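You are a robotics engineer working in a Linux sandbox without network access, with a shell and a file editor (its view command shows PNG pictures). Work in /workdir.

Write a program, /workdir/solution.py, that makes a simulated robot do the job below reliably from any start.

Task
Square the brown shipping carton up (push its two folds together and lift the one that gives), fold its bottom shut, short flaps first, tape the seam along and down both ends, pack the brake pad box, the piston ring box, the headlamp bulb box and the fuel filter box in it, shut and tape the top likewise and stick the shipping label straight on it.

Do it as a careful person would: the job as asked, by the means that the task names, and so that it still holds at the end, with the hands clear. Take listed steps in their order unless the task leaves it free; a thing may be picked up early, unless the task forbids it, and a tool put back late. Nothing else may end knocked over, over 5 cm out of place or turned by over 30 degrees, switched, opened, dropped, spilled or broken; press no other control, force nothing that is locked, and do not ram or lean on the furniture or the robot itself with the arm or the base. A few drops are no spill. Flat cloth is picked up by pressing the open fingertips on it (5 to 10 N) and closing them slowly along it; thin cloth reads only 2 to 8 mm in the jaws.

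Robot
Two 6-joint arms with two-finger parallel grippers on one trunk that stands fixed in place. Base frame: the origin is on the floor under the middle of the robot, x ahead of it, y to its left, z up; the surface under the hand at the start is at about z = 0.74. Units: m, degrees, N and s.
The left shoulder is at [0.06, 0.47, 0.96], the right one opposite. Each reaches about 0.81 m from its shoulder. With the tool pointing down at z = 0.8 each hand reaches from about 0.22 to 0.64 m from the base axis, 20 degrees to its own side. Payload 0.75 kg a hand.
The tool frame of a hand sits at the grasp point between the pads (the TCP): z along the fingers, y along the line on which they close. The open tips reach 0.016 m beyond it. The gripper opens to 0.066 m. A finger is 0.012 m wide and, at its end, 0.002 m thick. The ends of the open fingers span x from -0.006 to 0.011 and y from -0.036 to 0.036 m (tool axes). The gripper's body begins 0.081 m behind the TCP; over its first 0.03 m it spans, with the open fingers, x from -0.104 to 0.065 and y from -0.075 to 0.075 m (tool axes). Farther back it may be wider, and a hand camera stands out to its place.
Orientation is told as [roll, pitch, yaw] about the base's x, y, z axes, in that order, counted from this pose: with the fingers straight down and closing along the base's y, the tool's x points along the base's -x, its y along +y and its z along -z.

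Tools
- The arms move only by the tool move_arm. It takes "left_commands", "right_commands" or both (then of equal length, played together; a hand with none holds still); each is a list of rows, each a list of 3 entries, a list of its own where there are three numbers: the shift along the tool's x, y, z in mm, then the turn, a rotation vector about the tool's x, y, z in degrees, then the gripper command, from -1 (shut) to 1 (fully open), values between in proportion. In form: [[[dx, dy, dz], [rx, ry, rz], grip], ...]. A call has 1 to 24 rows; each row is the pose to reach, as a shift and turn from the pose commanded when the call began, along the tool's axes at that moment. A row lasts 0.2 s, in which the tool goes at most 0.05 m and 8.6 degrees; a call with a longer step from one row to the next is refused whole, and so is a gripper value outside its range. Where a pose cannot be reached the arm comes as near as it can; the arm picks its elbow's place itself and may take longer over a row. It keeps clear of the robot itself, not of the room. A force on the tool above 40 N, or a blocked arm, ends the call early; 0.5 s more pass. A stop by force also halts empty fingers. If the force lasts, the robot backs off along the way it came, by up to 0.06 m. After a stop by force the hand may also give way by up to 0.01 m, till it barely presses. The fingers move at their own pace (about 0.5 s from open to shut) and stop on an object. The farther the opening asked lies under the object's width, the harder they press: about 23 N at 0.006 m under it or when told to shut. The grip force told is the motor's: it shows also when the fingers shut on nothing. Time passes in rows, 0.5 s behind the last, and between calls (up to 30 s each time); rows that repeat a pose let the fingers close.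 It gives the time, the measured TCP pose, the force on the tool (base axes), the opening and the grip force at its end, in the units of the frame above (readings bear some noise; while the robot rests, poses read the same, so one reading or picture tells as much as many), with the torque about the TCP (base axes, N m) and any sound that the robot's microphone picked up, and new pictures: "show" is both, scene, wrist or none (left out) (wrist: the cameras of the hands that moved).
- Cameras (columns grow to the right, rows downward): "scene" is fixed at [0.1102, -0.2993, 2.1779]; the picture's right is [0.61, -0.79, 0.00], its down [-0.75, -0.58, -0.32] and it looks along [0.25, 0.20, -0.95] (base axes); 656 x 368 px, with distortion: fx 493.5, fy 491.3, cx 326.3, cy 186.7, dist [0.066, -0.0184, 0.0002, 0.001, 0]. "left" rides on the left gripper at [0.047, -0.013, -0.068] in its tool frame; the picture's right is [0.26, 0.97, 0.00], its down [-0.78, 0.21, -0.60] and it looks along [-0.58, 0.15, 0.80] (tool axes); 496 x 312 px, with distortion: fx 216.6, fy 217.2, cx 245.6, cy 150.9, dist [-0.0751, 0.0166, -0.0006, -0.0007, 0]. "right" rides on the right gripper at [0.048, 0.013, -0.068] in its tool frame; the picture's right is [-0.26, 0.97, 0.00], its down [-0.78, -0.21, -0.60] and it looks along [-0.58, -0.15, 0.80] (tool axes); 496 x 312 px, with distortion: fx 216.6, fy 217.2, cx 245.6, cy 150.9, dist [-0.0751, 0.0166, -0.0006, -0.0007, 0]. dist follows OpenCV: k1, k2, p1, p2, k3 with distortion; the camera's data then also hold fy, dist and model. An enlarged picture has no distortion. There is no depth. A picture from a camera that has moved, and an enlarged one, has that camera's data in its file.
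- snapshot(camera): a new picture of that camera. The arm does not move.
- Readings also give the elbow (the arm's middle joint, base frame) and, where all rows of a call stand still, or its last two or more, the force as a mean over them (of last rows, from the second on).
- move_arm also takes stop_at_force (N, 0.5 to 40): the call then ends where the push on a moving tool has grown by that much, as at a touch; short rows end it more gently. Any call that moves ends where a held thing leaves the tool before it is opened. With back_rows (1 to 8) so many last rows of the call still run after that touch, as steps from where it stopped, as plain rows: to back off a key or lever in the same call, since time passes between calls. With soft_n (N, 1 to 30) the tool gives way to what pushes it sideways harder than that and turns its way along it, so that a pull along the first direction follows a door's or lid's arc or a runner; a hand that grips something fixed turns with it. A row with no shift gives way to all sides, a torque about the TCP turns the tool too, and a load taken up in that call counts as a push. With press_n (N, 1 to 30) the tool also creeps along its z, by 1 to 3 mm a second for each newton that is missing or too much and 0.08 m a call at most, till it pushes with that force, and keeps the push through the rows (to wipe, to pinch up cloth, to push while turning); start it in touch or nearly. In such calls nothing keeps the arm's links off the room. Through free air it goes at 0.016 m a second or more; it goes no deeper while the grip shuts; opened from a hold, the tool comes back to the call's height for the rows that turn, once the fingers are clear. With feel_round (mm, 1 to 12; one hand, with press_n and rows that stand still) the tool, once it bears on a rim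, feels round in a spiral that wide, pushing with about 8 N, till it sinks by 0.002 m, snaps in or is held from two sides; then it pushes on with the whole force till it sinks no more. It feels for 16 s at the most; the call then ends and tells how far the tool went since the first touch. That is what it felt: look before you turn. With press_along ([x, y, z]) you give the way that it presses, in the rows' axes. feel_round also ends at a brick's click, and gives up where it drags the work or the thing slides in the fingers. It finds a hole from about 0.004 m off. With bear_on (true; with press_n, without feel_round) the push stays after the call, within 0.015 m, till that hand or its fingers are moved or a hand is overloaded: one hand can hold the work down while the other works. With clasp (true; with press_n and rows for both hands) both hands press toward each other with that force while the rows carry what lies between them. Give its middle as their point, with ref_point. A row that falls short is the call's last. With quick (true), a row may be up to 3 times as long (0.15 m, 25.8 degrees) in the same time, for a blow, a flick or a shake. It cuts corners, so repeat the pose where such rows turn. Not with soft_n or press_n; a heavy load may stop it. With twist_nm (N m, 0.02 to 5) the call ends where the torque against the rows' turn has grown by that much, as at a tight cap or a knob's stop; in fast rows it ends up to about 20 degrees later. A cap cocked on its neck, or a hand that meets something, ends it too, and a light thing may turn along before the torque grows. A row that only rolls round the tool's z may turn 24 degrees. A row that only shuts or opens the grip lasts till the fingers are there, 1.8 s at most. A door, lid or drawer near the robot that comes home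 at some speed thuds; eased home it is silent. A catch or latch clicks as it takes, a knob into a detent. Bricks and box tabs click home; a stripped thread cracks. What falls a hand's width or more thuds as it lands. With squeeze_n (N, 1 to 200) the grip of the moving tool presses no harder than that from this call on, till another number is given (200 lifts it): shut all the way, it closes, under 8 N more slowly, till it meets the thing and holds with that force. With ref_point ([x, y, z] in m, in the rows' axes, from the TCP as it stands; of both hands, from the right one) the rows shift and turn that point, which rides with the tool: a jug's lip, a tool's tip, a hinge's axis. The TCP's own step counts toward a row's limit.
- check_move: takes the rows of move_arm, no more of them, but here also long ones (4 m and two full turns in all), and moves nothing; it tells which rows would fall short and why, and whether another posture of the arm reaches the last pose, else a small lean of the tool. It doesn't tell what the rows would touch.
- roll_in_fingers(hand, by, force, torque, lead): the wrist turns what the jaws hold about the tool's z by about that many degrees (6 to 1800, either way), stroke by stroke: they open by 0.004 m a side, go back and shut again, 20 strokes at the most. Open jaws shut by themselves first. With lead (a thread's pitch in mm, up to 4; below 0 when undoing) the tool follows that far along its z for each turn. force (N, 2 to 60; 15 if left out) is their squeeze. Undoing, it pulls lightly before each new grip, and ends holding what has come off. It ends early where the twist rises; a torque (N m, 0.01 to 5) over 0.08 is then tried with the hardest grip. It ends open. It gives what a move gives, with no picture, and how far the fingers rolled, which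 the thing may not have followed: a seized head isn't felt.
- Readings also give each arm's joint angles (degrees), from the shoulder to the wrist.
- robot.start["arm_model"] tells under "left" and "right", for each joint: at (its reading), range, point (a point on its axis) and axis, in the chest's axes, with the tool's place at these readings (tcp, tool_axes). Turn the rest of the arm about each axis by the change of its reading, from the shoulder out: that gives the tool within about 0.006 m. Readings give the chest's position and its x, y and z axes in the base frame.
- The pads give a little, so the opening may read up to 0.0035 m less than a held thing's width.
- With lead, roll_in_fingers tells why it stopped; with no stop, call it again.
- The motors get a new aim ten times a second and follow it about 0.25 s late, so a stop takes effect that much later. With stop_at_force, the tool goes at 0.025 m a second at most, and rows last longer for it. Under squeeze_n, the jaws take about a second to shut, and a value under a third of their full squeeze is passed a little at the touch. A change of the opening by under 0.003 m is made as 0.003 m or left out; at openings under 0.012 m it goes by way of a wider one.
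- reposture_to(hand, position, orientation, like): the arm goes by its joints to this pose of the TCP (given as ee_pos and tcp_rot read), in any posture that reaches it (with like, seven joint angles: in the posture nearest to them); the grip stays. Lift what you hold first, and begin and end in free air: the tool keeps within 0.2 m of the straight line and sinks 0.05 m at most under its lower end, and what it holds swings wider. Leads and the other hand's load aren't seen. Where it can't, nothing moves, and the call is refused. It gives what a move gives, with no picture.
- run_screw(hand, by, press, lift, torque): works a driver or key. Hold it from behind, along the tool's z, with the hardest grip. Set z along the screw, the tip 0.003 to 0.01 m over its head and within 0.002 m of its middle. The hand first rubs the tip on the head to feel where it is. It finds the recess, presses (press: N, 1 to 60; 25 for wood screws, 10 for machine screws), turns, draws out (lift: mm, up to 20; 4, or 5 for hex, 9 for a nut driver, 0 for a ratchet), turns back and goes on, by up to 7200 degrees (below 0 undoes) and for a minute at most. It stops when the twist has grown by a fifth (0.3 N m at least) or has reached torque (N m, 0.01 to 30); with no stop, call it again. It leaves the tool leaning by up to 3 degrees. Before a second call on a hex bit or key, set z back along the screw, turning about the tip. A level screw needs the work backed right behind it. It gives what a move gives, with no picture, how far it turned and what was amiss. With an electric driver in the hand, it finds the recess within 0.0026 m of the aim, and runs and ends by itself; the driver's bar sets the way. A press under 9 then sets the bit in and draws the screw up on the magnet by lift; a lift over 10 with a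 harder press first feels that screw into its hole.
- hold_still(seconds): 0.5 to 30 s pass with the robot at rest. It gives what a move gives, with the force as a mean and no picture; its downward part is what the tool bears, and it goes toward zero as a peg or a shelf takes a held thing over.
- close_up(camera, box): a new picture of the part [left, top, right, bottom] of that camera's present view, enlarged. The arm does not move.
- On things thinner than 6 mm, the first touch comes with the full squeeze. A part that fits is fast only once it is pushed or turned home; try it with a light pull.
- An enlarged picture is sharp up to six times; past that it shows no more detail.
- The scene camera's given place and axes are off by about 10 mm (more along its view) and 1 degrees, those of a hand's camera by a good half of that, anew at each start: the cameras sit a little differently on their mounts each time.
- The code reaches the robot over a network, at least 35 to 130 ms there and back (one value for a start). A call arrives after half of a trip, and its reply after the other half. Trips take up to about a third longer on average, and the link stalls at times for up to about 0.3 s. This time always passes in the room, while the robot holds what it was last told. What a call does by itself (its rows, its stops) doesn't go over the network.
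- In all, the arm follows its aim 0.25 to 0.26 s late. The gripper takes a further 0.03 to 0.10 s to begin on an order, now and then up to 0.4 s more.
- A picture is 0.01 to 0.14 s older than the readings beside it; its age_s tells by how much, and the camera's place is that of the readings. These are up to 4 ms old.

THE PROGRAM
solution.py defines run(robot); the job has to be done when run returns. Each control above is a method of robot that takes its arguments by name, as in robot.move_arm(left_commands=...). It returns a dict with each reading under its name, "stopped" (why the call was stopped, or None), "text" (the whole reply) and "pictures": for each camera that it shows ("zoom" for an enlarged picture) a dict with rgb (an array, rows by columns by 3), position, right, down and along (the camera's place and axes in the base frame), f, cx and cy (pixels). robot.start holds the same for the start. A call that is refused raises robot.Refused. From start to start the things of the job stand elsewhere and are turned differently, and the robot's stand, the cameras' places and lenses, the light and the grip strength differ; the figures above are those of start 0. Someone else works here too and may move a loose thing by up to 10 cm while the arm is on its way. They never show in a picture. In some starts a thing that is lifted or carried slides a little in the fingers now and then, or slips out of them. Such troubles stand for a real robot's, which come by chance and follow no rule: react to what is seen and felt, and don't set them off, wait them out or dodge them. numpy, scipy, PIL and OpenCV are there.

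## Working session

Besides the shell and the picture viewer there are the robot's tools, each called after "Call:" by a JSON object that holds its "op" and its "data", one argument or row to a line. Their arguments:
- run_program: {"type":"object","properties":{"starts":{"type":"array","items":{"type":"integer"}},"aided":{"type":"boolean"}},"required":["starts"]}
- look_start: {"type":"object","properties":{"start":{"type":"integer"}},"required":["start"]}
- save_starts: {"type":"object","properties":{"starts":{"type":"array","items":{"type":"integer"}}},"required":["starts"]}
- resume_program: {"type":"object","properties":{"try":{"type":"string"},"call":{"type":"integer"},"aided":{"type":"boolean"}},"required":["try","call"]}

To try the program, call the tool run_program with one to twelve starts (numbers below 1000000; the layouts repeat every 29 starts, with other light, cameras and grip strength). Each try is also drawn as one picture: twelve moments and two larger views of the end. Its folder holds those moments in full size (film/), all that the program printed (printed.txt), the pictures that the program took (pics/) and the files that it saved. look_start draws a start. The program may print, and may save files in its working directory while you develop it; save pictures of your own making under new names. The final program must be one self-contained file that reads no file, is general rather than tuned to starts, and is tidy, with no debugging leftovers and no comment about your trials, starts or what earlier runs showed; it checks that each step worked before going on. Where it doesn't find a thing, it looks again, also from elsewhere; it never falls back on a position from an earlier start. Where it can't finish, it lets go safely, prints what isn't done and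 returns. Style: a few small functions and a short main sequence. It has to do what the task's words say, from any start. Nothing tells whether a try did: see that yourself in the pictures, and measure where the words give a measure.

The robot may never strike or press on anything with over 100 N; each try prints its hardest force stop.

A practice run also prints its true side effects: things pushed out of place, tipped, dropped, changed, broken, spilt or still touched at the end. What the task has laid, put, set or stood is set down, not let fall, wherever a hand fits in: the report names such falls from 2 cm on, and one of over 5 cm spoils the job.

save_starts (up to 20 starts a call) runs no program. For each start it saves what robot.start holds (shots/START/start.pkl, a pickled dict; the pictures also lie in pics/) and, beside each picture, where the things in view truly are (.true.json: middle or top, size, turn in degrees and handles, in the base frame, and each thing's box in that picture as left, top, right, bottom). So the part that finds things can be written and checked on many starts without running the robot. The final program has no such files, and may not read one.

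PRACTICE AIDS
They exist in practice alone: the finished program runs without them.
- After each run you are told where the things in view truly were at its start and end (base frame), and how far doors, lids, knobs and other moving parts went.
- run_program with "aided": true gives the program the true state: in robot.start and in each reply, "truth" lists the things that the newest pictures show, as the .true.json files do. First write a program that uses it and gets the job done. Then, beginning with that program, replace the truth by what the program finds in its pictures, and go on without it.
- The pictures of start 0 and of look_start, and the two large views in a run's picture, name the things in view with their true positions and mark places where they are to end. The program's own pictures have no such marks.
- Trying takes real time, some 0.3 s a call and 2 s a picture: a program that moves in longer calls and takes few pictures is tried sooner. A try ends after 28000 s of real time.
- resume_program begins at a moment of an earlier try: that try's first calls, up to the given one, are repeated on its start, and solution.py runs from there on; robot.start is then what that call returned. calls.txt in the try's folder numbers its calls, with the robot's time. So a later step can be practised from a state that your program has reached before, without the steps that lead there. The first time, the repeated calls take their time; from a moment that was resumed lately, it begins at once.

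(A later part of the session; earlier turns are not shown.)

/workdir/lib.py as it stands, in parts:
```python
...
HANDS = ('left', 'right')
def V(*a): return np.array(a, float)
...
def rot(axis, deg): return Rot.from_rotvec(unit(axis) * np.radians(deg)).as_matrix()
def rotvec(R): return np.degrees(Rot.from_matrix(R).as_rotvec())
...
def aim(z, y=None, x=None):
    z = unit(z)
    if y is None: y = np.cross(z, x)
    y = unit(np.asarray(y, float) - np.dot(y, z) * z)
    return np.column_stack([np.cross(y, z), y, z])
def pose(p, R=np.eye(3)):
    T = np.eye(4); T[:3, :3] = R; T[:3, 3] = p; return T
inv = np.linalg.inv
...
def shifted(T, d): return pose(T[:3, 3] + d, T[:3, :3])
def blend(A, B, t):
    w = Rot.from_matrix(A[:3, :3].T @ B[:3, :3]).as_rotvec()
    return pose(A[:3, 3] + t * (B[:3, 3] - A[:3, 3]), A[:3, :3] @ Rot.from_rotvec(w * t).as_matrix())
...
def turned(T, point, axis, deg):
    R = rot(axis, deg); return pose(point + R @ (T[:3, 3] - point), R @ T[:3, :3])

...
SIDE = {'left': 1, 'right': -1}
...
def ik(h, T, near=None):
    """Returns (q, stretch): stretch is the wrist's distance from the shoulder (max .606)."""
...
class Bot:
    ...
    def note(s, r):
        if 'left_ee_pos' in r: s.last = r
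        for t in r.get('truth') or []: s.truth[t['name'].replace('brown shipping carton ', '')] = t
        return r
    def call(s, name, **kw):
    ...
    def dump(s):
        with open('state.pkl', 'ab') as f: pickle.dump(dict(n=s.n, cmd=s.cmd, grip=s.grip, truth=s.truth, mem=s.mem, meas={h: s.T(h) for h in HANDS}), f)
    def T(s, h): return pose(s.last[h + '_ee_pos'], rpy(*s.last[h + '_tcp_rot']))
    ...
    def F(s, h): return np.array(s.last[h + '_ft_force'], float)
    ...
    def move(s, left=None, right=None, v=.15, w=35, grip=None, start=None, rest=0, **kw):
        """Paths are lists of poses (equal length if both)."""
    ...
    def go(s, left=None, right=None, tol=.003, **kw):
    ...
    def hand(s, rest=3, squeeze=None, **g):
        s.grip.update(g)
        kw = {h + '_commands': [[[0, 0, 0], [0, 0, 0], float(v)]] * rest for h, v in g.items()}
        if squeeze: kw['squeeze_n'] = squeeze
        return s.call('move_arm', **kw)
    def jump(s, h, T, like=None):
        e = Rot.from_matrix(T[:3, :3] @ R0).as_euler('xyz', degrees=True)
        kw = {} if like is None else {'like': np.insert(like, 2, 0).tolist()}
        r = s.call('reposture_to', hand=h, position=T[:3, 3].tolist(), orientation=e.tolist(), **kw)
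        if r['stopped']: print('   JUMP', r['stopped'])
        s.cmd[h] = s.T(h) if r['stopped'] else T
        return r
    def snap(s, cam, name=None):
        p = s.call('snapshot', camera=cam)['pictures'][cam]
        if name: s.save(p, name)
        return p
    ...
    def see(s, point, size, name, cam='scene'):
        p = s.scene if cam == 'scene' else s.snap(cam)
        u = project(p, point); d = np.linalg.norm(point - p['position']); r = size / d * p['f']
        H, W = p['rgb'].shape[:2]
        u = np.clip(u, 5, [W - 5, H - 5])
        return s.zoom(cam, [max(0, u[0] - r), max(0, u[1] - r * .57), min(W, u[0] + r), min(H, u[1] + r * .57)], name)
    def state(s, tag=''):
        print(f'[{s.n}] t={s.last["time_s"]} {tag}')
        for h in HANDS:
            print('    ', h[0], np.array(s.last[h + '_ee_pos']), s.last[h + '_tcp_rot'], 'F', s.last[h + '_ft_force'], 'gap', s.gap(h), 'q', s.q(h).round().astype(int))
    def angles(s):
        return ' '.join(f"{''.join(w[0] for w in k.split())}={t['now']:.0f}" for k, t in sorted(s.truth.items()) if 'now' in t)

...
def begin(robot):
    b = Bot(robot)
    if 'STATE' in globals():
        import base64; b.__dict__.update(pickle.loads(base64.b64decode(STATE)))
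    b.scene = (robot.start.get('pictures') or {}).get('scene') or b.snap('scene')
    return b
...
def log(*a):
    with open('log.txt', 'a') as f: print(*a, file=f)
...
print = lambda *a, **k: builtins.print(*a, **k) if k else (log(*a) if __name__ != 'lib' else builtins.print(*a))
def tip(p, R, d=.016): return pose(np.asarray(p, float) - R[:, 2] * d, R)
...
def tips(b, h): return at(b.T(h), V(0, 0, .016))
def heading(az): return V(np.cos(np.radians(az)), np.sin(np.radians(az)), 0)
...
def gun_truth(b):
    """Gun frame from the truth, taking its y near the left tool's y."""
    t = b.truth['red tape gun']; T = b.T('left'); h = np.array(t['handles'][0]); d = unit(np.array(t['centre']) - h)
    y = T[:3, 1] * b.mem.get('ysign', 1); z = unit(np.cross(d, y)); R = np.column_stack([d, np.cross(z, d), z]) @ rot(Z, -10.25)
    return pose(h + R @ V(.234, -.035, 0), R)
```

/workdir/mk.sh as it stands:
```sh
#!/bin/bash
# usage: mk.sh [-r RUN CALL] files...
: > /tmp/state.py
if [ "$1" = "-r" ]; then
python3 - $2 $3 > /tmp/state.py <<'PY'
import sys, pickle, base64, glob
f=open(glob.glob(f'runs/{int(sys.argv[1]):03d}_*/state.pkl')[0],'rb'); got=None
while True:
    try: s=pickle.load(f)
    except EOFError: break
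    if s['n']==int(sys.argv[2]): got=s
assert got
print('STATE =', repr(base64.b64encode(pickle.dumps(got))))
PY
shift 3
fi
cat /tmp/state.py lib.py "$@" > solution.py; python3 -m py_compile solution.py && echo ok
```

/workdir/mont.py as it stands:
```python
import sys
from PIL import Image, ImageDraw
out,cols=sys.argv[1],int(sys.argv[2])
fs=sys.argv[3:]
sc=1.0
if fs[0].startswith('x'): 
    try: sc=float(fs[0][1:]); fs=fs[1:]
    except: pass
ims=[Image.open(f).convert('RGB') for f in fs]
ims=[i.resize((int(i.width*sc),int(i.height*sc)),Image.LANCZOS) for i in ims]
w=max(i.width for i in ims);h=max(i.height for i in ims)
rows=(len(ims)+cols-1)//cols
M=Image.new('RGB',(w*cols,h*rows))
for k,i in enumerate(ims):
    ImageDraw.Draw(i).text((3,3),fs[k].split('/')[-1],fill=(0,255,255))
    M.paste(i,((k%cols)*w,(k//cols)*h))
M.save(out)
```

View /workdir/v/a.png

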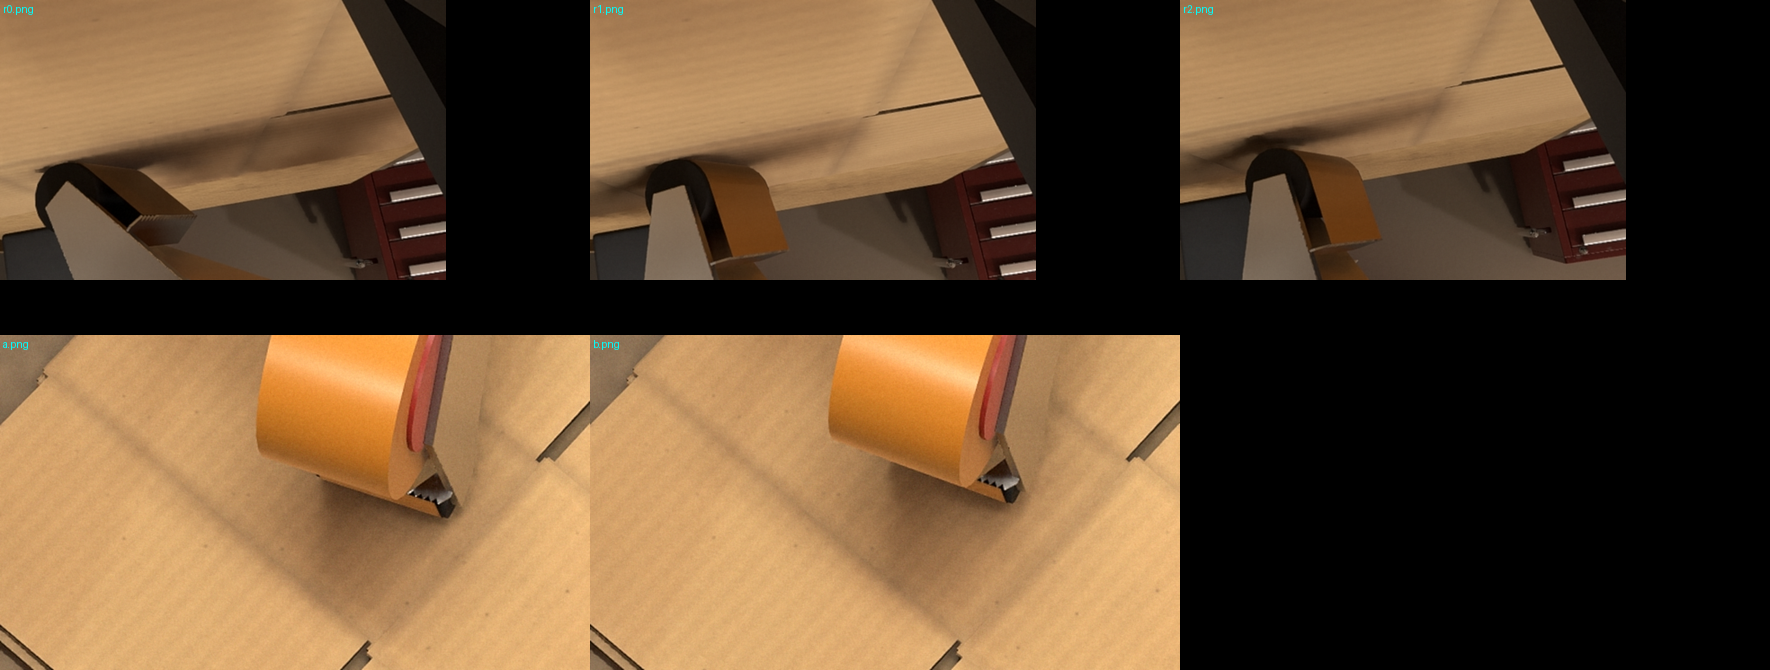

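```bash
cd /workdir; cat > e7.py <<'E'
def run(robot):
    b = begin(robot)
    def rep(*a):
        G=gun_truth(b); T=b.T('left'); H=inv(T)@G
        log(b.n, *a, 'roller', G[:3,3], 'ax', G[:3,2], 'cmd', (b.cmd['left']@inv(b.mem['H']))[:3,3], 'F', b.F('left'), 'M', b.last['left_torque'], 'inhand', H[:3,3], rotvec(b.mem['H'][:3,:3]@H[:3,:3]).round(1), [k for k in b.truth if k not in known])
    known=set(b.truth); H=b.mem['H']
    f=heading(20); n=np.cross(Z,f)
    def by(d=V(0,0,0),t=0,name=None,v=.04):
        C=shifted(b.cmd['left'],d); p=(C@inv(H))[:3,3]
        b.move(left=[turned(blend(b.cmd['left'],C,s),(blend(b.cmd['left'],C,s)@inv(H))[:3,3],n,t*s) for s in (.25,.5,.75,1)], v=v, w=15, show='scene'); rep(name)
        if name: b.see(gun_truth(b)[:3,3]-f*.02,.06,name,'right')
    by(V(-.09,0,.01),-30,v=.1)
    by(V(0,0,-.05)); by(V(0,0,-.012)); by(V(0,0,-.012),name='a')
    by(f*.03); by(f*.03,name='b')
    by(t=-20); by(t=-20,name='c'); by(f*.03,name='d'); by(t=40,name='e')
    b.dump()
E
./mk.sh -r 18 50 e7.py; tail -1 runs/018_start0/calls.txt
```

```text
ok
50 45.3 s close_up
```

Call:
{"op": "resume_program", "data": {
  "try": "018_start0",
  "call": 50,
  "aided": true
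}}

```text
start 0: the program ran to its end; ended at 68 s after 21 calls; force stops 0; side effects: spares carton back is still touched; tape gun is still touched; picture: runs/019_start0/film.png
truly, at the start (base frame, m): brake pad box middle [0.385, -0.308, 0.764], turned -11.0 degrees; brown shipping carton inside top [0.425, 0.125, 0.828], turned -90.0 degrees; piston ring box middle [0.372, -0.407, 0.76], turned -4.0 degrees; headlamp bulb box middle [0.534, -0.327, 0.769], turned -6.0 degrees; fuel filter box middle [0.521, -0.426, 0.768], turned -9.0 degrees; shipping label middle [0.555, 0.522, 0.824], turned -90.0 degrees; brown shipping carton left bottom flap middle [0.38, 0.16, 0.749], turned to 0.0 degrees (shut 90.0, open 0.0); brown shipping carton front bottom flap middle [0.376, 0.125, 0.742], turned to 0.0 degrees (shut 90.0, open 0.0); brown shipping carton left wall middle [0.47, 0.16, 0.749], turned to 2.0 degrees (shut 90.0, open 0.0); brown shipping carton back bottom flap middle [0.376, -0.045, 0.752], turned to 0.0 degrees (shut 90.0, open 0.0); brown shipping carton back wall middle [0.47, -0.045, 0.752], turned to 178.0 degrees (shut 90.0, open 0.0); brown shipping carton left top flap middle [0.56, 0.16, 0.749], turned to 0.0 degrees (shut 90.0, open 0.0); brown shipping carton front top flap middle [0.564, 0.125, 0.742], turned to 0.0 degrees (shut 90.0, open 0.0); brown shipping carton back top flap middle [0.564, -0.045, 0.752], turned to 0.0 degrees (shut 90.0, open 0.0); spares board middle [0.463, -0.368, 0.75], turned -97.0 degrees; red tape gun middle [0.494, 0.375, 0.778], turned 0.0 degrees
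truly, at the end (base frame, m): brake pad box middle [0.385, -0.308, 0.764], turned -11.0 degrees; brown shipping carton inside top [0.434, 0.135, 0.828], turned -91.0 degrees; piston ring box middle [0.372, -0.407, 0.76], turned -4.0 degrees; headlamp bulb box middle [0.534, -0.327, 0.769], turned -6.0 degrees; fuel filter box middle [0.521, -0.426, 0.768], turned -9.0 degrees; shipping label middle [0.555, 0.522, 0.824], turned -90.0 degrees; brown shipping carton back wall middle [0.476, -0.036, 0.751], turned to 178.0 degrees (shut 90.0, open 0.0); red tape gun middle [0.464, 0.167, 0.895], turned 110.0 degrees; brown shipping carton back bottom flap middle [0.382, -0.034, 0.751], turned to 0.2 degrees (shut 90.0, open 0.0); brown shipping carton back top flap middle [0.569, -0.038, 0.751], turned to 0.0 degrees (shut 90.0, open 0.0); brown shipping carton left wall middle [0.48, 0.169, 0.749], turned to 2.0 degrees (shut 90.0, open 0.0); brown shipping carton left top flap middle [0.57, 0.167, 0.749], turned to 0.0 degrees (shut 90.0, open 0.0); brown shipping carton front top flap middle [0.573, 0.132, 0.742], turned to 0.0 degrees (shut 90.0, open 0.0); brown shipping carton left bottom flap middle [0.39, 0.171, 0.748], turned to 0.2 degrees (shut 90.0, open 0.0); brown shipping carton front bottom flap middle [0.385, 0.136, 0.742], turned to 0.1 degrees (shut 90.0, open 0.0); spares board middle [0.463, -0.368, 0.75], turned -97.0 degrees
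truly, parts that move: brown shipping carton left bottom flap turns from 90 (shut) to 0 (open) degrees: 0 at the start, 0 to 0.4 on the way, 0.2 at the end; brown shipping carton front bottom flap turns from 90 (shut) to 0 (open) degrees: 0 at the start, 0 to 0.1 on the way, 0.1 at the end; brown shipping carton left wall turns from 90 (shut) to 0 (open) degrees: 2 at the start, 2 to 2 on the way, 2 at the end; brown shipping carton back bottom flap turns from 90 (shut) to 0 (open) degrees: 0 at the start, 0 to 0.3 on the way, 0.2 at the end; brown shipping carton back wall turns from 90 (shut) to 0 (open) degrees: 178 at the start, 178 to 178 on the way, 178 at the end; brown shipping carton left top flap turns from 90 (shut) to 0 (open) degrees: 0 at the start, 0 to 0 on the way, 0 at the end; brown shipping carton front top flap turns from 90 (shut) to 0 (open) degrees: 0 at the start, 0 to 0 on the way, 0 at the end; brown shipping carton back top flap turns from 90 (shut) to 0 (open) degrees: 0 at the start, 0 to 0 on the way, 0 at the end
```

```bash
cd /workdir; cat runs/019_start0/log.txt; python3 mont.py v/a.png 3 x0.9 runs/019_start0/{a,b,c,d,e}.png
```

```text
52 None roller [0.397 0.127 0.8  ] ax [-0.339  0.94   0.049] cmd [0.404 0.115 0.818] F [ 6.2 -5.2 -4.5] M [0.0, -0.03, -0.15] inhand [-0.166 -0.041  0.097] [ 0.1 -2.   0.3] []
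53 None roller [0.405 0.123 0.769] ax [-0.339  0.941  0.014] cmd [0.404 0.115 0.768] F [0.8 0.7 3.6] M [0.19, -0.23, -0.02] inhand [-0.166 -0.042  0.097] [ 0.1 -2.1  0.2] []
54 None roller [0.412 0.121 0.768] ax [-0.333  0.943  0.016] cmd [0.404 0.115 0.756] F [-0.8 -0.9 11.4] M [0.26, -0.47, 0.12] inhand [-0.167 -0.044  0.092] [ 0.2 -3.5 -0.4] []
55 a roller [0.434 0.157 0.768] ax [-0.317  0.934  0.162] cmd [0.404 0.115 0.744] F [ 0.4 -1.5  8.2] M [0.34, -0.63, 0.03] inhand [-0.167 -0.075  0.064] [  1.5 -11.1  -9.9] []
58 None roller [0.457 0.188 0.768] ax [-0.308  0.914  0.265] cmd [0.433 0.126 0.744] F [-3.9  2.5  3.3] M [0.37, -0.57, 0.16] inhand [-0.169 -0.079  0.047] [  2.4 -16.3 -11.3] []
59 b roller [0.478 0.211 0.77 ] ax [-0.304  0.89   0.34 ] cmd [0.461 0.136 0.744] F [-5.3  1.8  2.3] M [0.38, -0.4, 0.22] inhand [-0.171 -0.08   0.034] [  3.  -20.5 -11.2] []
62 None roller [0.464 0.208 0.776] ax [-0.412  0.844  0.342] cmd [0.461 0.136 0.744] F [ 3.4 -2.3 -2.8] M [-0.01, -0.35, -0.12] inhand [-0.172 -0.079  0.033] [  3.  -21.  -11.3] []
   PLAN 63 left  limit5:[ 52.  13. 132. 175.  26. -26.] limit6:[ 53.  13. 133. 179.  28. -31.] limit7:[ 54.  14. 133. 183.  30. -35.] limit8:[ 56.  15. 134. 187.  32. -39.] limit9:[ 57.  16. 134. 190.  34. -42.] limi
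63 c roller [0.461 0.188 0.772] ax [-0.433  0.874  0.22 ] cmd [0.461 0.136 0.744] F [ 1.7 -1.1  2.7] M [0.23, -0.06, -0.04] inhand [-0.17  -0.07   0.053] [  1.8 -15.   -8.9] []
   PLAN 66 left  limit0:[ 61.  19. 135. 197.  40. -50.] limit1:[ 59.  19. 135. 195.  40. -49.] limit2:[ 58.  19. 134. 193.  39. -48.] limit3:[ 56.  19. 134. 191.  39. -47.] limit4:[ 55.  19. 134. 189.  39. -46.]
66 d roller [0.475 0.218 0.776] ax [-0.465  0.815  0.345] cmd [0.489 0.146 0.744] F [-3.2  1.9  3.9] M [0.3, -0.16, 0.07] inhand [-0.176 -0.069  0.027] [  2.7 -23.4  -7.9] []
   PLAN 69 left  limit0:[ 55.  19. 134. 189.  39. -46.] limit1:[ 54.  18. 133. 186.  36. -43.] limit2:[ 52.  17. 133. 182.  34. -39.] limit3:[ 51.  16. 132. 179.  32. -35.] limit4:[ 49.  15. 131. 174.  29. -30.]
69 e roller [0.49  0.244 0.768] ax [-0.188  0.856  0.482] cmd [0.489 0.146 0.744] F [-5.   0.1  3.6] M [0.2, -0.28, 0.13] inhand [-0.178 -0.068  0.004] [  3.4 -30.3  -7.5] []
```

View /workdir/v/a.png

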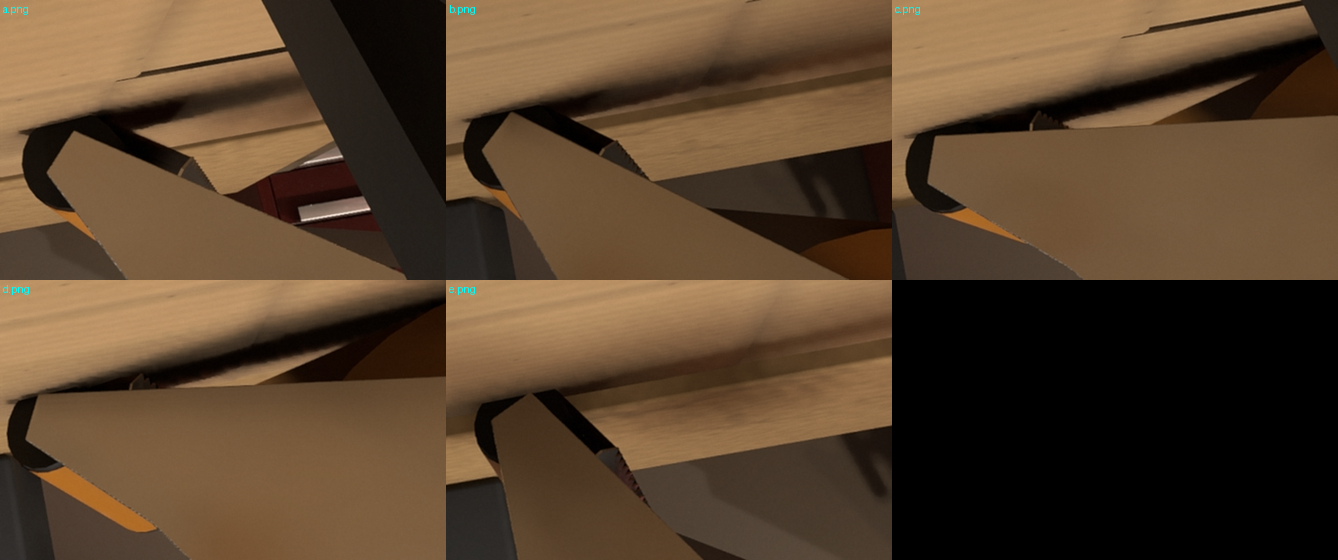

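```bash
cd /workdir
python3 - <<'E'
import pickle
f=open('runs/015_start0/state.pkl','rb')
while True:
    try: s=pickle.load(f)
    except EOFError: break
print(s['n'])
for k,t in s['truth'].items():
    if 'wall' in k or 'flap' in k or 'carton' in k or 'inside' in k: print(k,{a:v for a,v in t.items() if a not in('name','box','moves','shut_open','handles')})
E
python3 - <<'E'
import re
s=open('/workdir/lib.py').read()
s=s.replace("""        for t in r.get('truth') or []: s.truth[t['name'].replace('brown shipping carton ', '')] = t
""","""        if r.get('truth') and r.get('pictures'): s.fresh = {t['name'].replace('brown shipping carton ', ''): t for t in r['truth']}; s.truth.update(s.fresh)
""")
s+='''
PIV = {f'{w} {e} flap': V(*p, sg * hz) for w, p, hz in (('front', (0, -.087), .051), ('back', (0, .087), .051), ('left', (.122, 0), .047), ('right', (-.122, 0), .047)) for e, sg in (('top', 1), ('bottom', -1))}
PIV.update({'left wall': V(.122, 0, 0), 'right wall': V(-.122, 0, 0), 'back wall': V(0, .087, 0), 'brown shipping carton': V(0, -.087, 0)})
def carton_truth(b):
    """Carton frame: x to the left wall, y to the back wall, z to the top."""
    ks = [k for k in PIV if k in b.fresh]
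    A = np.array([PIV[k] for k in ks]); B = np.array([b.fresh[k]['pivot' if 'flap' in k else 'centre'] for k in ks])
    R = Rot.align_vectors(B - B.mean(0), A - A.mean(0))[0].as_matrix()
    return pose(B.mean(0) - R @ A.mean(0), R)
def azim(v): return np.degrees(np.arctan2(v[1], v[0]))
'''
open('/workdir/lib.py','w').write(s)
E
```

```text
47
inside {'top': [0.423, -0.004, 0.828], 'size': [0.228, 0.158], 'yaw': -88.0}
left bottom flap {'centre': [0.373, 0.105, 0.829], 'axis': [0.0, -0.04, 1.0], 'pivot': [0.416, 0.106, 0.829], 'now': 0.0}
front bottom flap {'centre': [0.373, -0.014, 0.742], 'axis': [-0.03, 1.0, 0.0], 'pivot': [0.416, -0.012, 0.742], 'now': 0.6}
left wall {'centre': [0.463, 0.108, 0.829], 'axis': [-1.0, -0.03, 0.0], 'pivot': [0.463, 0.102, 0.914], 'now': 87.7}
back bottom flap {'centre': [0.374, -0.021, 0.915], 'axis': [0.03, -1.0, 0.0], 'pivot': [0.417, -0.019, 0.915], 'now': 0.0}
back wall {'centre': [0.467, -0.017, 0.915], 'axis': [-1.0, -0.03, 0.0], 'pivot': [0.471, -0.137, 0.913], 'now': 92.3}
left top flap {'centre': [0.557, 0.173, 0.829], 'axis': [0.0, -0.03, -1.0], 'pivot': [0.514, 0.17, 0.829], 'now': 0.0}
front top flap {'centre': [0.561, -0.008, 0.742], 'axis': [0.03, -1.0, 0.0], 'pivot': [0.518, -0.009, 0.742], 'now': 0.1}
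back top flap {'centre': [0.561, -0.014, 0.915], 'axis': [-0.03, 1.0, 0.0], 'pivot': [0.518, -0.016, 0.915], 'now': 0.0}
brown shipping carton {'centre': [0.467, -0.011, 0.742], 'size': [0.24, 0.101, 0.004], 'yaw': -88.0, 'tilt': 0, 'foot_top_z': [0.74, 0.743]}
right wall {'centre': [0.471, -0.136, 0.829], 'axis': [-1.0, -0.03, 0.0], 'pivot': [0.471, -0.131, 0.743], 'now': 87.7}
right bottom flap {'centre': [0.381, -0.139, 0.828], 'axis': [0.0, 0.04, -1.0], 'pivot': [0.425, -0.137, 0.828], 'now': 0.2}
right top flap {'centre': [0.561, -0.133, 0.828], 'axis': [0.0, -0.04, 1.0], 'pivot': [0.518, -0.134, 0.828], 'now': -0.0}
```

```bash
cd /workdir; cat > e8.py <<'E'
def clasp(C, n, tau, squeeze, up=0):
    out = {}
    e = C[:3, 0] * np.sign(C[1, 0]); n = C[:3, :3] @ n; t = np.radians(tau)
    for h in HANDS:
        s = SIDE[h]; R = aim(-s * e * np.cos(t) - n * np.sin(t), x=-n)
        out[h] = tip(C[:3, 3] + s * e * (.124 - squeeze) + n * up, R)
    return out
def paths(L): return {h: [p[h] for p in L] for h in HANDS}
def run(robot):
    b = begin(robot)
    def rep(*a):
        C=carton_truth(b)
        log(b.n, *a, 'L', tips(b,'left'), b.F('left'), 'R', tips(b,'right'), b.F('right'), 'C', C[:3,3], C[:3,0], C[:3,2], b.angles())
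    b.snap('scene'); C=carton_truth(b); rep('start')
    P=clasp(C,Y,30,-.04)
    b.hand(left=1,right=1,rest=1)
    b.move(right=shifted(b.cmd['right'],V(0,-.03,.03)))
    for h in HANDS: b.jump(h,shifted(P[h],V(0,0,.08)),like=ik(h,P[h])[0])
    b.go(**clasp(C,Y,30,-.02)); b.snap('scene'); rep('near')
    b.move(**clasp(C,Y,30,.022),v=.05,show='scene'); rep('in')
    U=pose(V(.45,.03,.94),C[:3,:3])
    b.move(**clasp(shifted(C,V(0,0,.04)),Y,30,.022),v=.08,show='scene'); rep('up')
    b.move(**clasp(U,Y,30,.022),v=.1,show='scene'); rep('up')
    E=pose(U[:3,3],np.column_stack([Y,X,-Z]))
    b.move(**paths([clasp(blend(U,E,s),Y,30-20*s,.022) for s in np.linspace(0,1,7)[1:]]),w=30,show='scene'); rep('turned')
    b.see(U[:3,3],.3,'a')
    E[2,3]=.74+.137
    b.move(**clasp(shifted(E,V(0,0,.02)),Y,10,.022),v=.08,show='scene'); rep('low')
    b.move(**clasp(E,Y,10,.022),v=.04,show='scene'); rep('down')
    b.move(**clasp(E,Y,10,-.03),v=.05,show='scene'); rep('free')
    b.see(E[:3,3],.3,'b')
    b.dump()
E
./mk.sh -r 15 47 e8.py
```

```text
ok
```

Call:
{"op": "resume_program", "data": {
  "try": "015_start0",
  "call": 47,
  "aided": true
}}

```text
start 0: the program ran to its end; ended at 102 s after 19 calls; force stops 0; side effects: none; picture: runs/020_start0/film.png
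truly, at the start (base frame, m): brake pad box middle [0.385, -0.308, 0.764], turned -11.0 degrees; brown shipping carton inside top [0.425, 0.125, 0.828], turned -90.0 degrees; piston ring box middle [0.372, -0.407, 0.76], turned -4.0 degrees; headlamp bulb box middle [0.534, -0.327, 0.769], turned -6.0 degrees; fuel filter box middle [0.521, -0.426, 0.768], turned -9.0 degrees; shipping label middle [0.555, 0.522, 0.824], turned -90.0 degrees; brown shipping carton left bottom flap middle [0.38, 0.16, 0.749], turned to 0.0 degrees (shut 90.0, open 0.0); brown shipping carton front bottom flap middle [0.376, 0.125, 0.742], turned to 0.0 degrees (shut 90.0, open 0.0); brown shipping carton left wall middle [0.47, 0.16, 0.749], turned to 2.0 degrees (shut 90.0, open 0.0); brown shipping carton back bottom flap middle [0.376, -0.045, 0.752], turned to 0.0 degrees (shut 90.0, open 0.0); brown shipping carton back wall middle [0.47, -0.045, 0.752], turned to 178.0 degrees (shut 90.0, open 0.0); brown shipping carton left top flap middle [0.56, 0.16, 0.749], turned to 0.0 degrees (shut 90.0, open 0.0); brown shipping carton front top flap middle [0.564, 0.125, 0.742], turned to 0.0 degrees (shut 90.0, open 0.0); brown shipping carton back top flap middle [0.564, -0.045, 0.752], turned to 0.0 degrees (shut 90.0, open 0.0); spares board middle [0.463, -0.368, 0.75], turned -97.0 degrees; red tape gun middle [0.494, 0.375, 0.778], turned 0.0 degrees
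truly, at the end (base frame, m): brown shipping carton middle [0.426, 0.153, 0.742], turned -97.0 degrees; brake pad box middle [0.385, -0.308, 0.764], turned -11.0 degrees; brown shipping carton inside top [0.382, 0.159, 0.828], turned -97.0 degrees; headlamp bulb box middle [0.534, -0.327, 0.769], turned -6.0 degrees; fuel filter box middle [0.521, -0.426, 0.768], turned -9.0 degrees; shipping label middle [0.555, 0.522, 0.824], turned -90.0 degrees; brown shipping carton left wall middle [0.432, 0.202, 0.79], turned to 31.7 degrees (shut 90.0, open 0.0); brown shipping carton left top flap middle [0.521, 0.191, 0.79], turned to -0.1 degrees (shut 90.0, open 0.0); brown shipping carton right top flap middle [0.491, -0.05, 0.787], turned to -0.1 degrees (shut 90.0, open 0.0); brown shipping carton right wall middle [0.402, -0.039, 0.787], turned to 31.7 degrees (shut 90.0, open 0.0); brown shipping carton left bottom flap middle [0.343, 0.213, 0.79], turned to 0.2 degrees (shut 90.0, open 0.0); brown shipping carton back top flap middle [0.501, -0.002, 0.835], turned to 0.0 degrees (shut 90.0, open 0.0); brown shipping carton back wall middle [0.408, 0.01, 0.835], turned to 148.3 degrees (shut 90.0, open 0.0); brown shipping carton front top flap middle [0.519, 0.142, 0.742], turned to 0.7 degrees (shut 90.0, open 0.0); brown shipping carton front bottom flap middle [0.333, 0.165, 0.742], turned to 0.4 degrees (shut 90.0, open 0.0); brown shipping carton right bottom flap middle [0.313, -0.027, 0.787], turned to 0.2 degrees (shut 90.0, open 0.0)
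truly, parts that move: brown shipping carton left bottom flap turns from 90 (shut) to 0 (open) degrees: 0 at the start, 0 to 0.2 on the way, 0.2 at the end; brown shipping carton front bottom flap turns from 90 (shut) to 0 (open) degrees: 0 at the start, 0 to 0.8 on the way, 0.4 at the end; brown shipping carton left wall turns from 90 (shut) to 0 (open) degrees: 2 at the start, 2 to 135 on the way, 31.7 at the end; brown shipping carton back bottom flap turns from 90 (shut) to 0 (open) degrees: 0 at the start, 0 to 0 on the way, 0 at the end; brown shipping carton back wall turns from 90 (shut) to 0 (open) degrees: 178 at the start, 45 to 178 on the way, 148.3 at the end; brown shipping carton left top flap turns from 90 (shut) to 0 (open) degrees: 0 at the start, -0.1 to 0 on the way, -0.1 at the end; brown shipping carton front top flap turns from 90 (shut) to 0 (open) degrees: 0 at the start, 0 to 1.1 on the way, 0.7 at the end; brown shipping carton back top flap turns from 90 (shut) to 0 (open) degrees: 0 at the start, 0 to 0 on the way, 0 at the end
```

```bash
cd /workdir; cat runs/020_start0/log.txt | cut -c1-330
```

```text
49 start L [0.3   0.35  1.029] [ 1.7 -0.5  0.2] R [ 0.464 -0.252  0.956] [ 6.1  0.7 -2.2] C [ 0.467 -0.014  0.829] [-0.032  0.999  0.017] [0.999 0.032 0.001] bbf=0 btf=0 bw=92 fbf=1 ftf=0 lbf=0 ltf=0 lw=88 rbf=0 rtf=-0 rw=88
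57 near L [0.464 0.129 0.831] [-4.4  0.7  0.5] R [ 0.472 -0.158  0.825] [-5.5 -2.3  2.5] C [ 0.467 -0.014  0.829] [-0.034  0.999  0.015] [ 0.999  0.034 -0.   ] bbf=0 btf=0 bw=92 fbf=1 ftf=0 lbf=0 ltf=0 lw=88 rbf=0 rtf=-0 rw=88
58 in L [0.464 0.097 0.823] [-5.6  8.9  4.5] R [ 0.471 -0.127  0.818] [-4.9 -7.2  2.8] C [ 0.465 -0.025  0.844] [-0.033  0.999  0.014] [ 0.999  0.033 -0.   ] bbf=0 btf=0 bw=126 fbf=1 ftf=0 lbf=0 ltf=0 lw=54 rbf=0 rtf=-0 rw=54
59 up L [0.462 0.095 0.846] [ 0.3 -0.2 -4.8] R [ 0.469 -0.125  0.846] [ 3.8  0.6 -4.9] C [ 0.462 -0.016  0.85 ] [-0.017  1.    -0.004] [1.    0.017 0.013] bbf=0 btf=0 bw=129 fbf=1 ftf=0 lbf=0 ltf=0 lw=51 rbf=0 rtf=-0 rw=51
60 up L [0.45  0.134 0.926] [ 5.8 -1.7 -3.2] R [ 0.451 -0.079  0.914] [ 0.4 -2.1 -4.9] C [0.457 0.039 0.876] [-0.168  0.983 -0.071] [ 0.955  0.145 -0.261] bbf=0 btf=0 bw=128 fbf=1 ftf=0 lbf=0 ltf=0 lw=52 rbf=0 rtf=-0 rw=52
61 turned L [0.453 0.136 0.936] [1.  0.6 1.4] R [ 0.451 -0.075  0.932] [ 1.6 -0.1 -0.8] C [0.416 0.062 0.872] [ 0.125  0.972 -0.2  ] [ 0.992 -0.122  0.027] bbf=0 btf=0 bw=140 fbf=1 ftf=1 lbf=0 ltf=-0 lw=40 rbf=0 rtf=-0 rw=40
63 low L [0.447 0.131 0.892] [-4.5  1.3  4.8] R [ 0.448 -0.076  0.887] [-5.3 -3.7  2. ] C [0.417 0.094 0.846] [ 0.21   0.977 -0.043] [ 0.973 -0.213 -0.085] bbf=0 btf=0 bw=161 fbf=1 ftf=1 lbf=0 ltf=-0 lw=19 rbf=0 rtf=-0 rw=19
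64 down L [0.447 0.131 0.874] [-4.4 -0.4  5.7] R [ 0.449 -0.076  0.868] [-5.4 -3.3  2.5] C [0.419 0.098 0.835] [ 0.208  0.978 -0.001] [ 0.971 -0.207 -0.12 ] bbf=0 btf=0 bw=167 fbf=1 ftf=1 lbf=0 ltf=-0 lw=13 rbf=0 rtf=-0 rw=13
65 free L [0.449 0.184 0.866] [ 4.3 -1.2 -3. ] R [ 0.447 -0.123  0.859] [ 6.   1.7 -5.7] C [0.418 0.086 0.792] [0.161 0.947 0.279] [ 0.987 -0.15  -0.059] bbf=0 btf=0 bw=148 fbf=0 ftf=1 lbf=0 ltf=-0 lw=32 rbf=0 rtf=-0 rw=32
```

View /workdir/runs/020_start0/film.png

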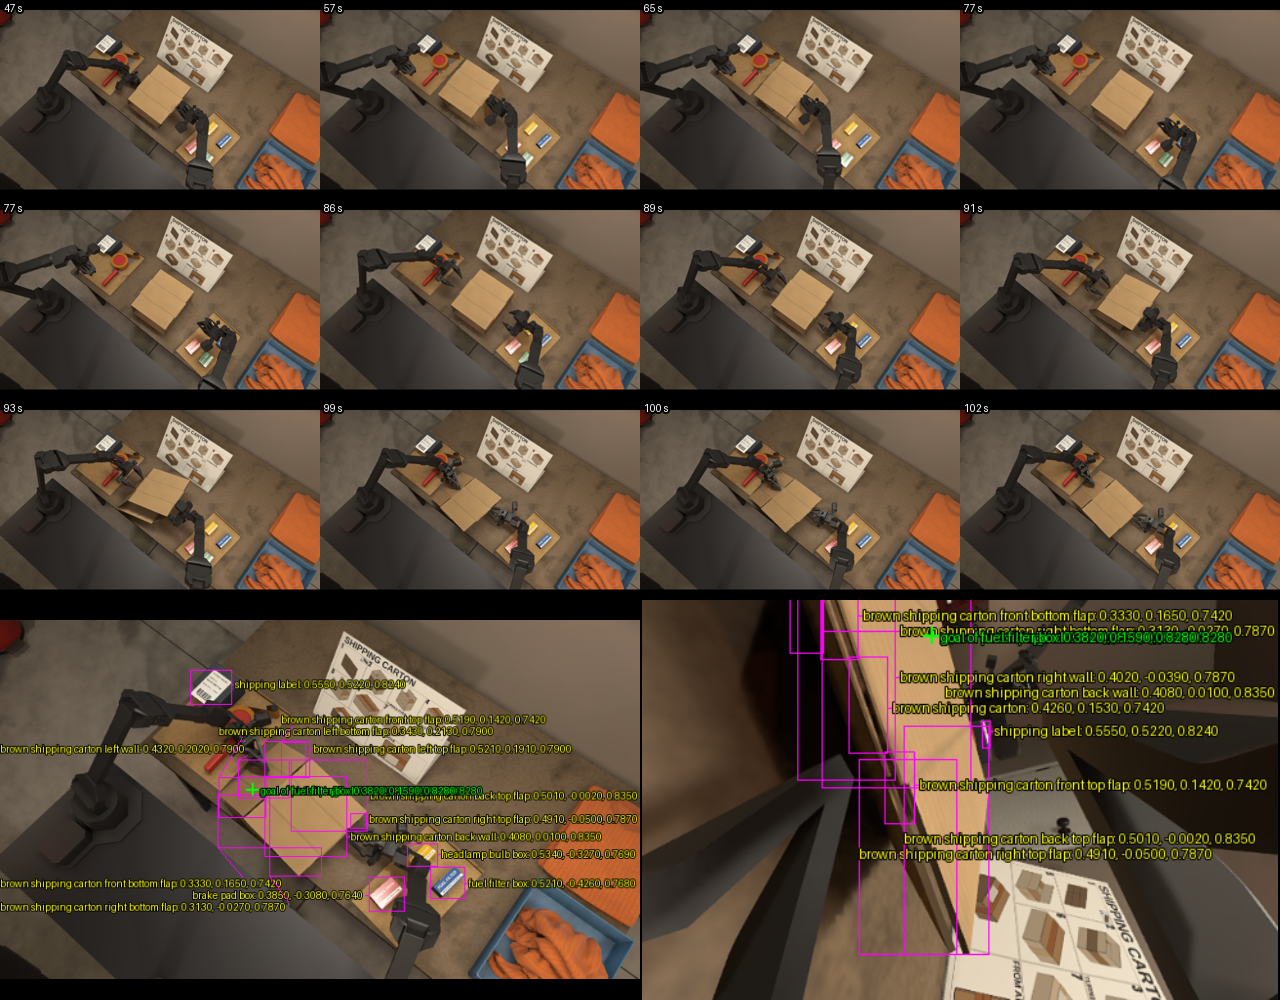

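```bash
cd /workdir
cat >> lib.py <<'E'
def paths(L): return {h: [p[h] for p in L] for h in L[0]}
def rep(b, *a):
    C = carton_truth(b)
    log(b.n, *a, 'L', tips(b,'left'), b.F('left'), 'R', tips(b,'right'), b.F('right'), 'C', C[:3,3], C[:3,0].round(2), C[:3,2].round(2), b.angles())
E
cat > e8.py <<'E'
def pinch(C, depth=.022, tilt=20):
    t = np.radians(tilt)
    R = aim(V(0,-np.sin(t),np.cos(t)), x=-Y)
    return {h: C @ pose(V(SIDE[h]*.122,-.02,-.133+depth), R) for h in HANDS}
def run(robot):
    b = begin(robot)
    b.snap('scene'); C=carton_truth(b); rep(b,'start')
    C=pose(C[:3,3],rot(Z,azim(C[:3,2]))@np.column_stack([Y,Z,X]))
    P=pinch(C,-.04)
    b.hand(left=.2,right=.2,rest=1)
    b.move(right=shifted(b.cmd['right'],V(0,-.03,.03)))
    for h in HANDS:
        T=shifted(P[h],V(0,SIDE[h]*.06,.08)); log(ik(h,T)); b.jump(h,T,like=ik(h,T)[0])
    b.go(**P); b.snap('scene'); rep(b,'near')
    for h in HANDS: b.snap(h,'n'+h)
    b.go(**pinch(C),v=.08); b.hand(left=-1,right=-1); b.snap('scene'); rep(b,'in')
    U=pose(V(.47,0,.87),C[:3,:3])
    b.move(**pinch(U),v=.08,show='scene'); rep(b,'up')
    E=pose(V(.43,0,.897),np.column_stack([Y,X,-Z]))
    for s in (.25,.5,.75,1):
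        b.move(**pinch(shifted(blend(U,E,s),Z*.045*np.sin(s*np.pi))),w=30,show='scene'); rep(b,'turned',s)
    b.see(U[:3,3],.3,'a')
    E[2,3]=.74+.137
    b.move(**pinch(E),v=.04,show='scene'); rep(b,'down')
    b.hand(left=0,right=0); b.snap('scene'); rep(b,'free')
    b.see(E[:3,3],.3,'b')
    b.dump()
E
./mk.sh -r 15 47 e8.py
```

```text
ok
```

Call:
{"op": "resume_program", "data": {
  "try": "015_start0",
  "call": 47,
  "aided": true
}}

```text
start 0: the program ran to its end; ended at 103 s after 27 calls; force stops 0; side effects: spares carton front bottom is still touched; picture: runs/021_start0/film.png
truly, at the start (base frame, m): brake pad box middle [0.385, -0.308, 0.764], turned -11.0 degrees; brown shipping carton inside top [0.425, 0.125, 0.828], turned -90.0 degrees; piston ring box middle [0.372, -0.407, 0.76], turned -4.0 degrees; headlamp bulb box middle [0.534, -0.327, 0.769], turned -6.0 degrees; fuel filter box middle [0.521, -0.426, 0.768], turned -9.0 degrees; shipping label middle [0.555, 0.522, 0.824], turned -90.0 degrees; brown shipping carton left bottom flap middle [0.38, 0.16, 0.749], turned to 0.0 degrees (shut 90.0, open 0.0); brown shipping carton front bottom flap middle [0.376, 0.125, 0.742], turned to 0.0 degrees (shut 90.0, open 0.0); brown shipping carton left wall middle [0.47, 0.16, 0.749], turned to 2.0 degrees (shut 90.0, open 0.0); brown shipping carton back bottom flap middle [0.376, -0.045, 0.752], turned to 0.0 degrees (shut 90.0, open 0.0); brown shipping carton back wall middle [0.47, -0.045, 0.752], turned to 178.0 degrees (shut 90.0, open 0.0); brown shipping carton left top flap middle [0.56, 0.16, 0.749], turned to 0.0 degrees (shut 90.0, open 0.0); brown shipping carton front top flap middle [0.564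, 0.125, 0.742], turned to 0.0 degrees (shut 90.0, open 0.0); brown shipping carton back top flap middle [0.564, -0.045, 0.752], turned to 0.0 degrees (shut 90.0, open 0.0); spares board middle [0.463, -0.368, 0.75], turned -97.0 degrees; red tape gun middle [0.494, 0.375, 0.778], turned 0.0 degrees
truly, at the end (base frame, m): brown shipping carton middle [0.408, -0.023, 0.874], turned -93.0 degrees; brake pad box middle [0.385, -0.308, 0.764], turned -11.0 degrees; brown shipping carton inside top [0.483, -0.026, 0.935], turned -93.0 degrees; piston ring box middle [0.372, -0.407, 0.76], turned -4.0 degrees; headlamp bulb box middle [0.534, -0.327, 0.769], turned -6.0 degrees; fuel filter box middle [0.521, -0.426, 0.768], turned -9.0 degrees; shipping label middle [0.555, 0.522, 0.824], turned -90.0 degrees; brown shipping carton right bottom flap middle [0.468, -0.149, 0.979], turned to 1.2 degrees (shut 90.0, open 0.0); brown shipping carton front bottom flap middle [0.387, -0.022, 0.965], turned to -2.3 degrees (shut 90.0, open 0.0); brown shipping carton left bottom flap middle [0.48, 0.092, 0.979], turned to 1.4 degrees (shut 90.0, open 0.0); brown shipping carton right wall middle [0.486, -0.151, 0.891], turned to 88.3 degrees (shut 90.0, open 0.0); brown shipping carton left wall middle [0.499, 0.093, 0.891], turned to 88.3 degrees (shut 90.0, open 0.0); brown shipping carton back bottom flap middle [0.559, -0.035, 1.001], turned to -1.1 degrees (shut 90.0, open 0.0); brown shipping carton right top flap middle [0.504, -0.152, 0.803], turned to -0.0 degrees (shut 90.0, open 0.0); brown shipping carton back wall middle [0.577, -0.036, 0.909], turned to 91.7 degrees (shut 90.0, open 0.0); brown shipping carton front top flap middle [0.428, -0.024, 0.782], turned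 to 1.6 degrees (shut 90.0, open 0.0)
truly, parts that move: brown shipping carton left bottom flap turns from 90 (shut) to 0 (open) degrees: 0 at the start, 0 to 11.1 on the way, 1.4 at the end; brown shipping carton front bottom flap turns from 90 (shut) to 0 (open) degrees: 0 at the start, -2.3 to 0.6 on the way, -2.3 at the end; brown shipping carton left wall turns from 90 (shut) to 0 (open) degrees: 2 at the start, 2 to 93 on the way, 88.3 at the end; brown shipping carton back bottom flap turns from 90 (shut) to 0 (open) degrees: 0 at the start, -6.2 to 0 on the way, -1.1 at the end; brown shipping carton back wall turns from 90 (shut) to 0 (open) degrees: 178 at the start, 87 to 178 on the way, 91.7 at the end; brown shipping carton left top flap turns from 90 (shut) to 0 (open) degrees: 0 at the start, 0 to 0 on the way, 0 at the end; brown shipping carton front top flap turns from 90 (shut) to 0 (open) degrees: 0 at the start, 0 to 1.6 on the way, 1.6 at the end; brown shipping carton back top flap turns from 90 (shut) to 0 (open) degrees: 0 at the start, 0 to 0 on the way, 0 at the end
```

```bash
cd /workdir; cat runs/021_start0/log.txt | cut -c1-250;  python3 mont.py v/a.png 2 x0.9 runs/021_start0/{nleft,nright,a,b}.png
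```

```text
49 start L [0.3   0.35  1.029] [ 1.7 -0.5  0.2] R [ 0.464 -0.252  0.956] [ 6.1  0.7 -2.2] C [ 0.467 -0.014  0.829] [-0.03  1.    0.02] [1.   0.03 0.  ] bbf=0 btf=0 bw=92 fbf=1 ftf=0 lbf=0 ltf=0 lw=88 rbf=0 rtf=-0 rw=88
(array([ 82.271,  21.593, 128.303, -84.617,  69.862, 147.899]), np.float64(0.3166763170001221))
(array([ 79.125,  16.561, 139.001,  87.082, -66.615, -26.084]), np.float64(0.26714701099203586))
   NOTE 54 the left wrist leant on something, up to 4 N
57 near L [0.305 0.121 0.817] [-0.5  3.5  2.5] R [ 0.313 -0.145  0.804] [-0.3 -3.2  3.1] C [ 0.464 -0.01   0.829] [-0.    1.    0.01] [1. 0. 0.] bbf=0 btf=0 bw=92 fbf=1 ftf=0 lbf=0 ltf=0 lw=88 rbf=1 rtf=-0 rw=88
   NOTE 60 the left wrist leant on something, up to 5 N
64 in L [0.37  0.106 0.805] [-2.9  6.2  8.5] R [ 0.381 -0.144  0.802] [-0.4 -7.5  1.1] C [ 0.472 -0.023  0.825] [0.01 1.   0.08] [ 1.   -0.   -0.01] bbf=-1 btf=0 bw=110 fbf=-2 ftf=0 lbf=11 ltf=0 lw=70 rbf=5 rtf=-0 rw=70
65 up L [0.37  0.168 0.881] [ 0.3 -5.6 -4.4] R [ 0.376 -0.141  0.836] [ 0.8  3.7 -5.2] C [ 0.468 -0.005  0.845] [-0.    0.99 -0.1 ] [ 1.    0.   -0.02] bbf=-1 btf=0 bw=95 fbf=0 ftf=0 lbf=1 ltf=0 lw=85 rbf=-3 rtf=-0 rw=85
66 turned 0.25 L [0.358 0.169 0.954] [ 0.3 -0.2 -3.8] R [ 0.363 -0.143  0.909] [ 0.8  0.9 -4. ] C [ 0.46  -0.015  0.885] [ 0.    1.   -0.09] [ 0.92 -0.04 -0.4 ] bbf=-1 btf=0 bw=92 fbf=0 ftf=0 lbf=1 ltf=0 lw=88 rbf=-3 rtf=-0 rw=88
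67 turned 0.5 L [0.365 0.167 1.018] [-3.1  3.7 -3.6] R [ 0.366 -0.14   0.97 ] [-1.7 -2.2 -1.9] C [ 0.453 -0.021  0.909] [ 0.01  1.   -0.09] [ 0.7  -0.08 -0.71] bbf=-1 btf=0 bw=91 fbf=0 ftf=2 lbf=1 ltf=0 lw=89 rbf=-2 rtf=-0 rw=89
   PLAN 68 right  limit4:[  48.   21.   69.  178.  -88. -132.]
68 turned 0.75 L [0.382 0.166 1.041] [-5.   5.8 -3.5] R [ 0.379 -0.137  0.994] [-6.  -5.6 -2.8] C [ 0.45  -0.024  0.908] [ 0.05  1.   -0.08] [ 0.42 -0.09 -0.9 ] bbf=-1 btf=0 bw=88 fbf=0 ftf=2 lbf=1 ltf=0 lw=92 rbf=-2 rtf=-0 rw=92
   PLAN 69 right  limit0:[  48.   21.   69.  178.  -88. -132.] limit1:[  46.   26.   62.  182.  -94. -135.] limit2:[  44.   31.   55.  186. -101. -136.] limit3:[  42.   36.   46.  190. -108. -136.] limit4:[  40.   44.
69 turned 1 L [0.389 0.167 1.038] [-6.8  5.9 -3.8] R [ 0.382 -0.137  0.993] [-5.4 -6.1 -2.5] C [ 0.451 -0.024  0.907] [ 0.05  1.   -0.08] [ 0.4  -0.09 -0.91] bbf=-1 btf=0 bw=87 fbf=0 ftf=2 lbf=1 ltf=0 lw=93 rbf=-0 rtf=-0 rw=93
   PLAN 71 right  limit0:[  40.   44.   35.  194. -116. -136.] limit1:[  40.   43.   37.  194. -115. -136.] limit2:[  40.   43.   39.  194. -113. -136.] limit3:[  40.   42.   41.  194. -112. -137.]
71 down L [0.394 0.166 1.024] [ 1.  -1.4  3.4] R [ 0.391 -0.137  0.979] [0.1 0.3 2. ] C [ 0.458 -0.019  0.901] [ 0.02  1.   -0.02] [ 0.41 -0.02 -0.91] bbf=-1 btf=0 bw=87 fbf=0 ftf=2 lbf=1 ltf=0 lw=93 rbf=3 rtf=-0 rw=93
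73 free L [0.393 0.166 1.023] [ 0.7 -1.3  2.7] R [ 0.391 -0.137  0.978] [-2.  -0.2  1.4] C [ 0.493 -0.029  0.891] [0.06 1.   0.  ] [ 0.2  -0.01 -0.98] bbf=-1 btf=0 bw=92 fbf=-2 ftf=2 lbf=1 ltf=0 lw=88 rbf=1 rtf=-0 rw=88
```

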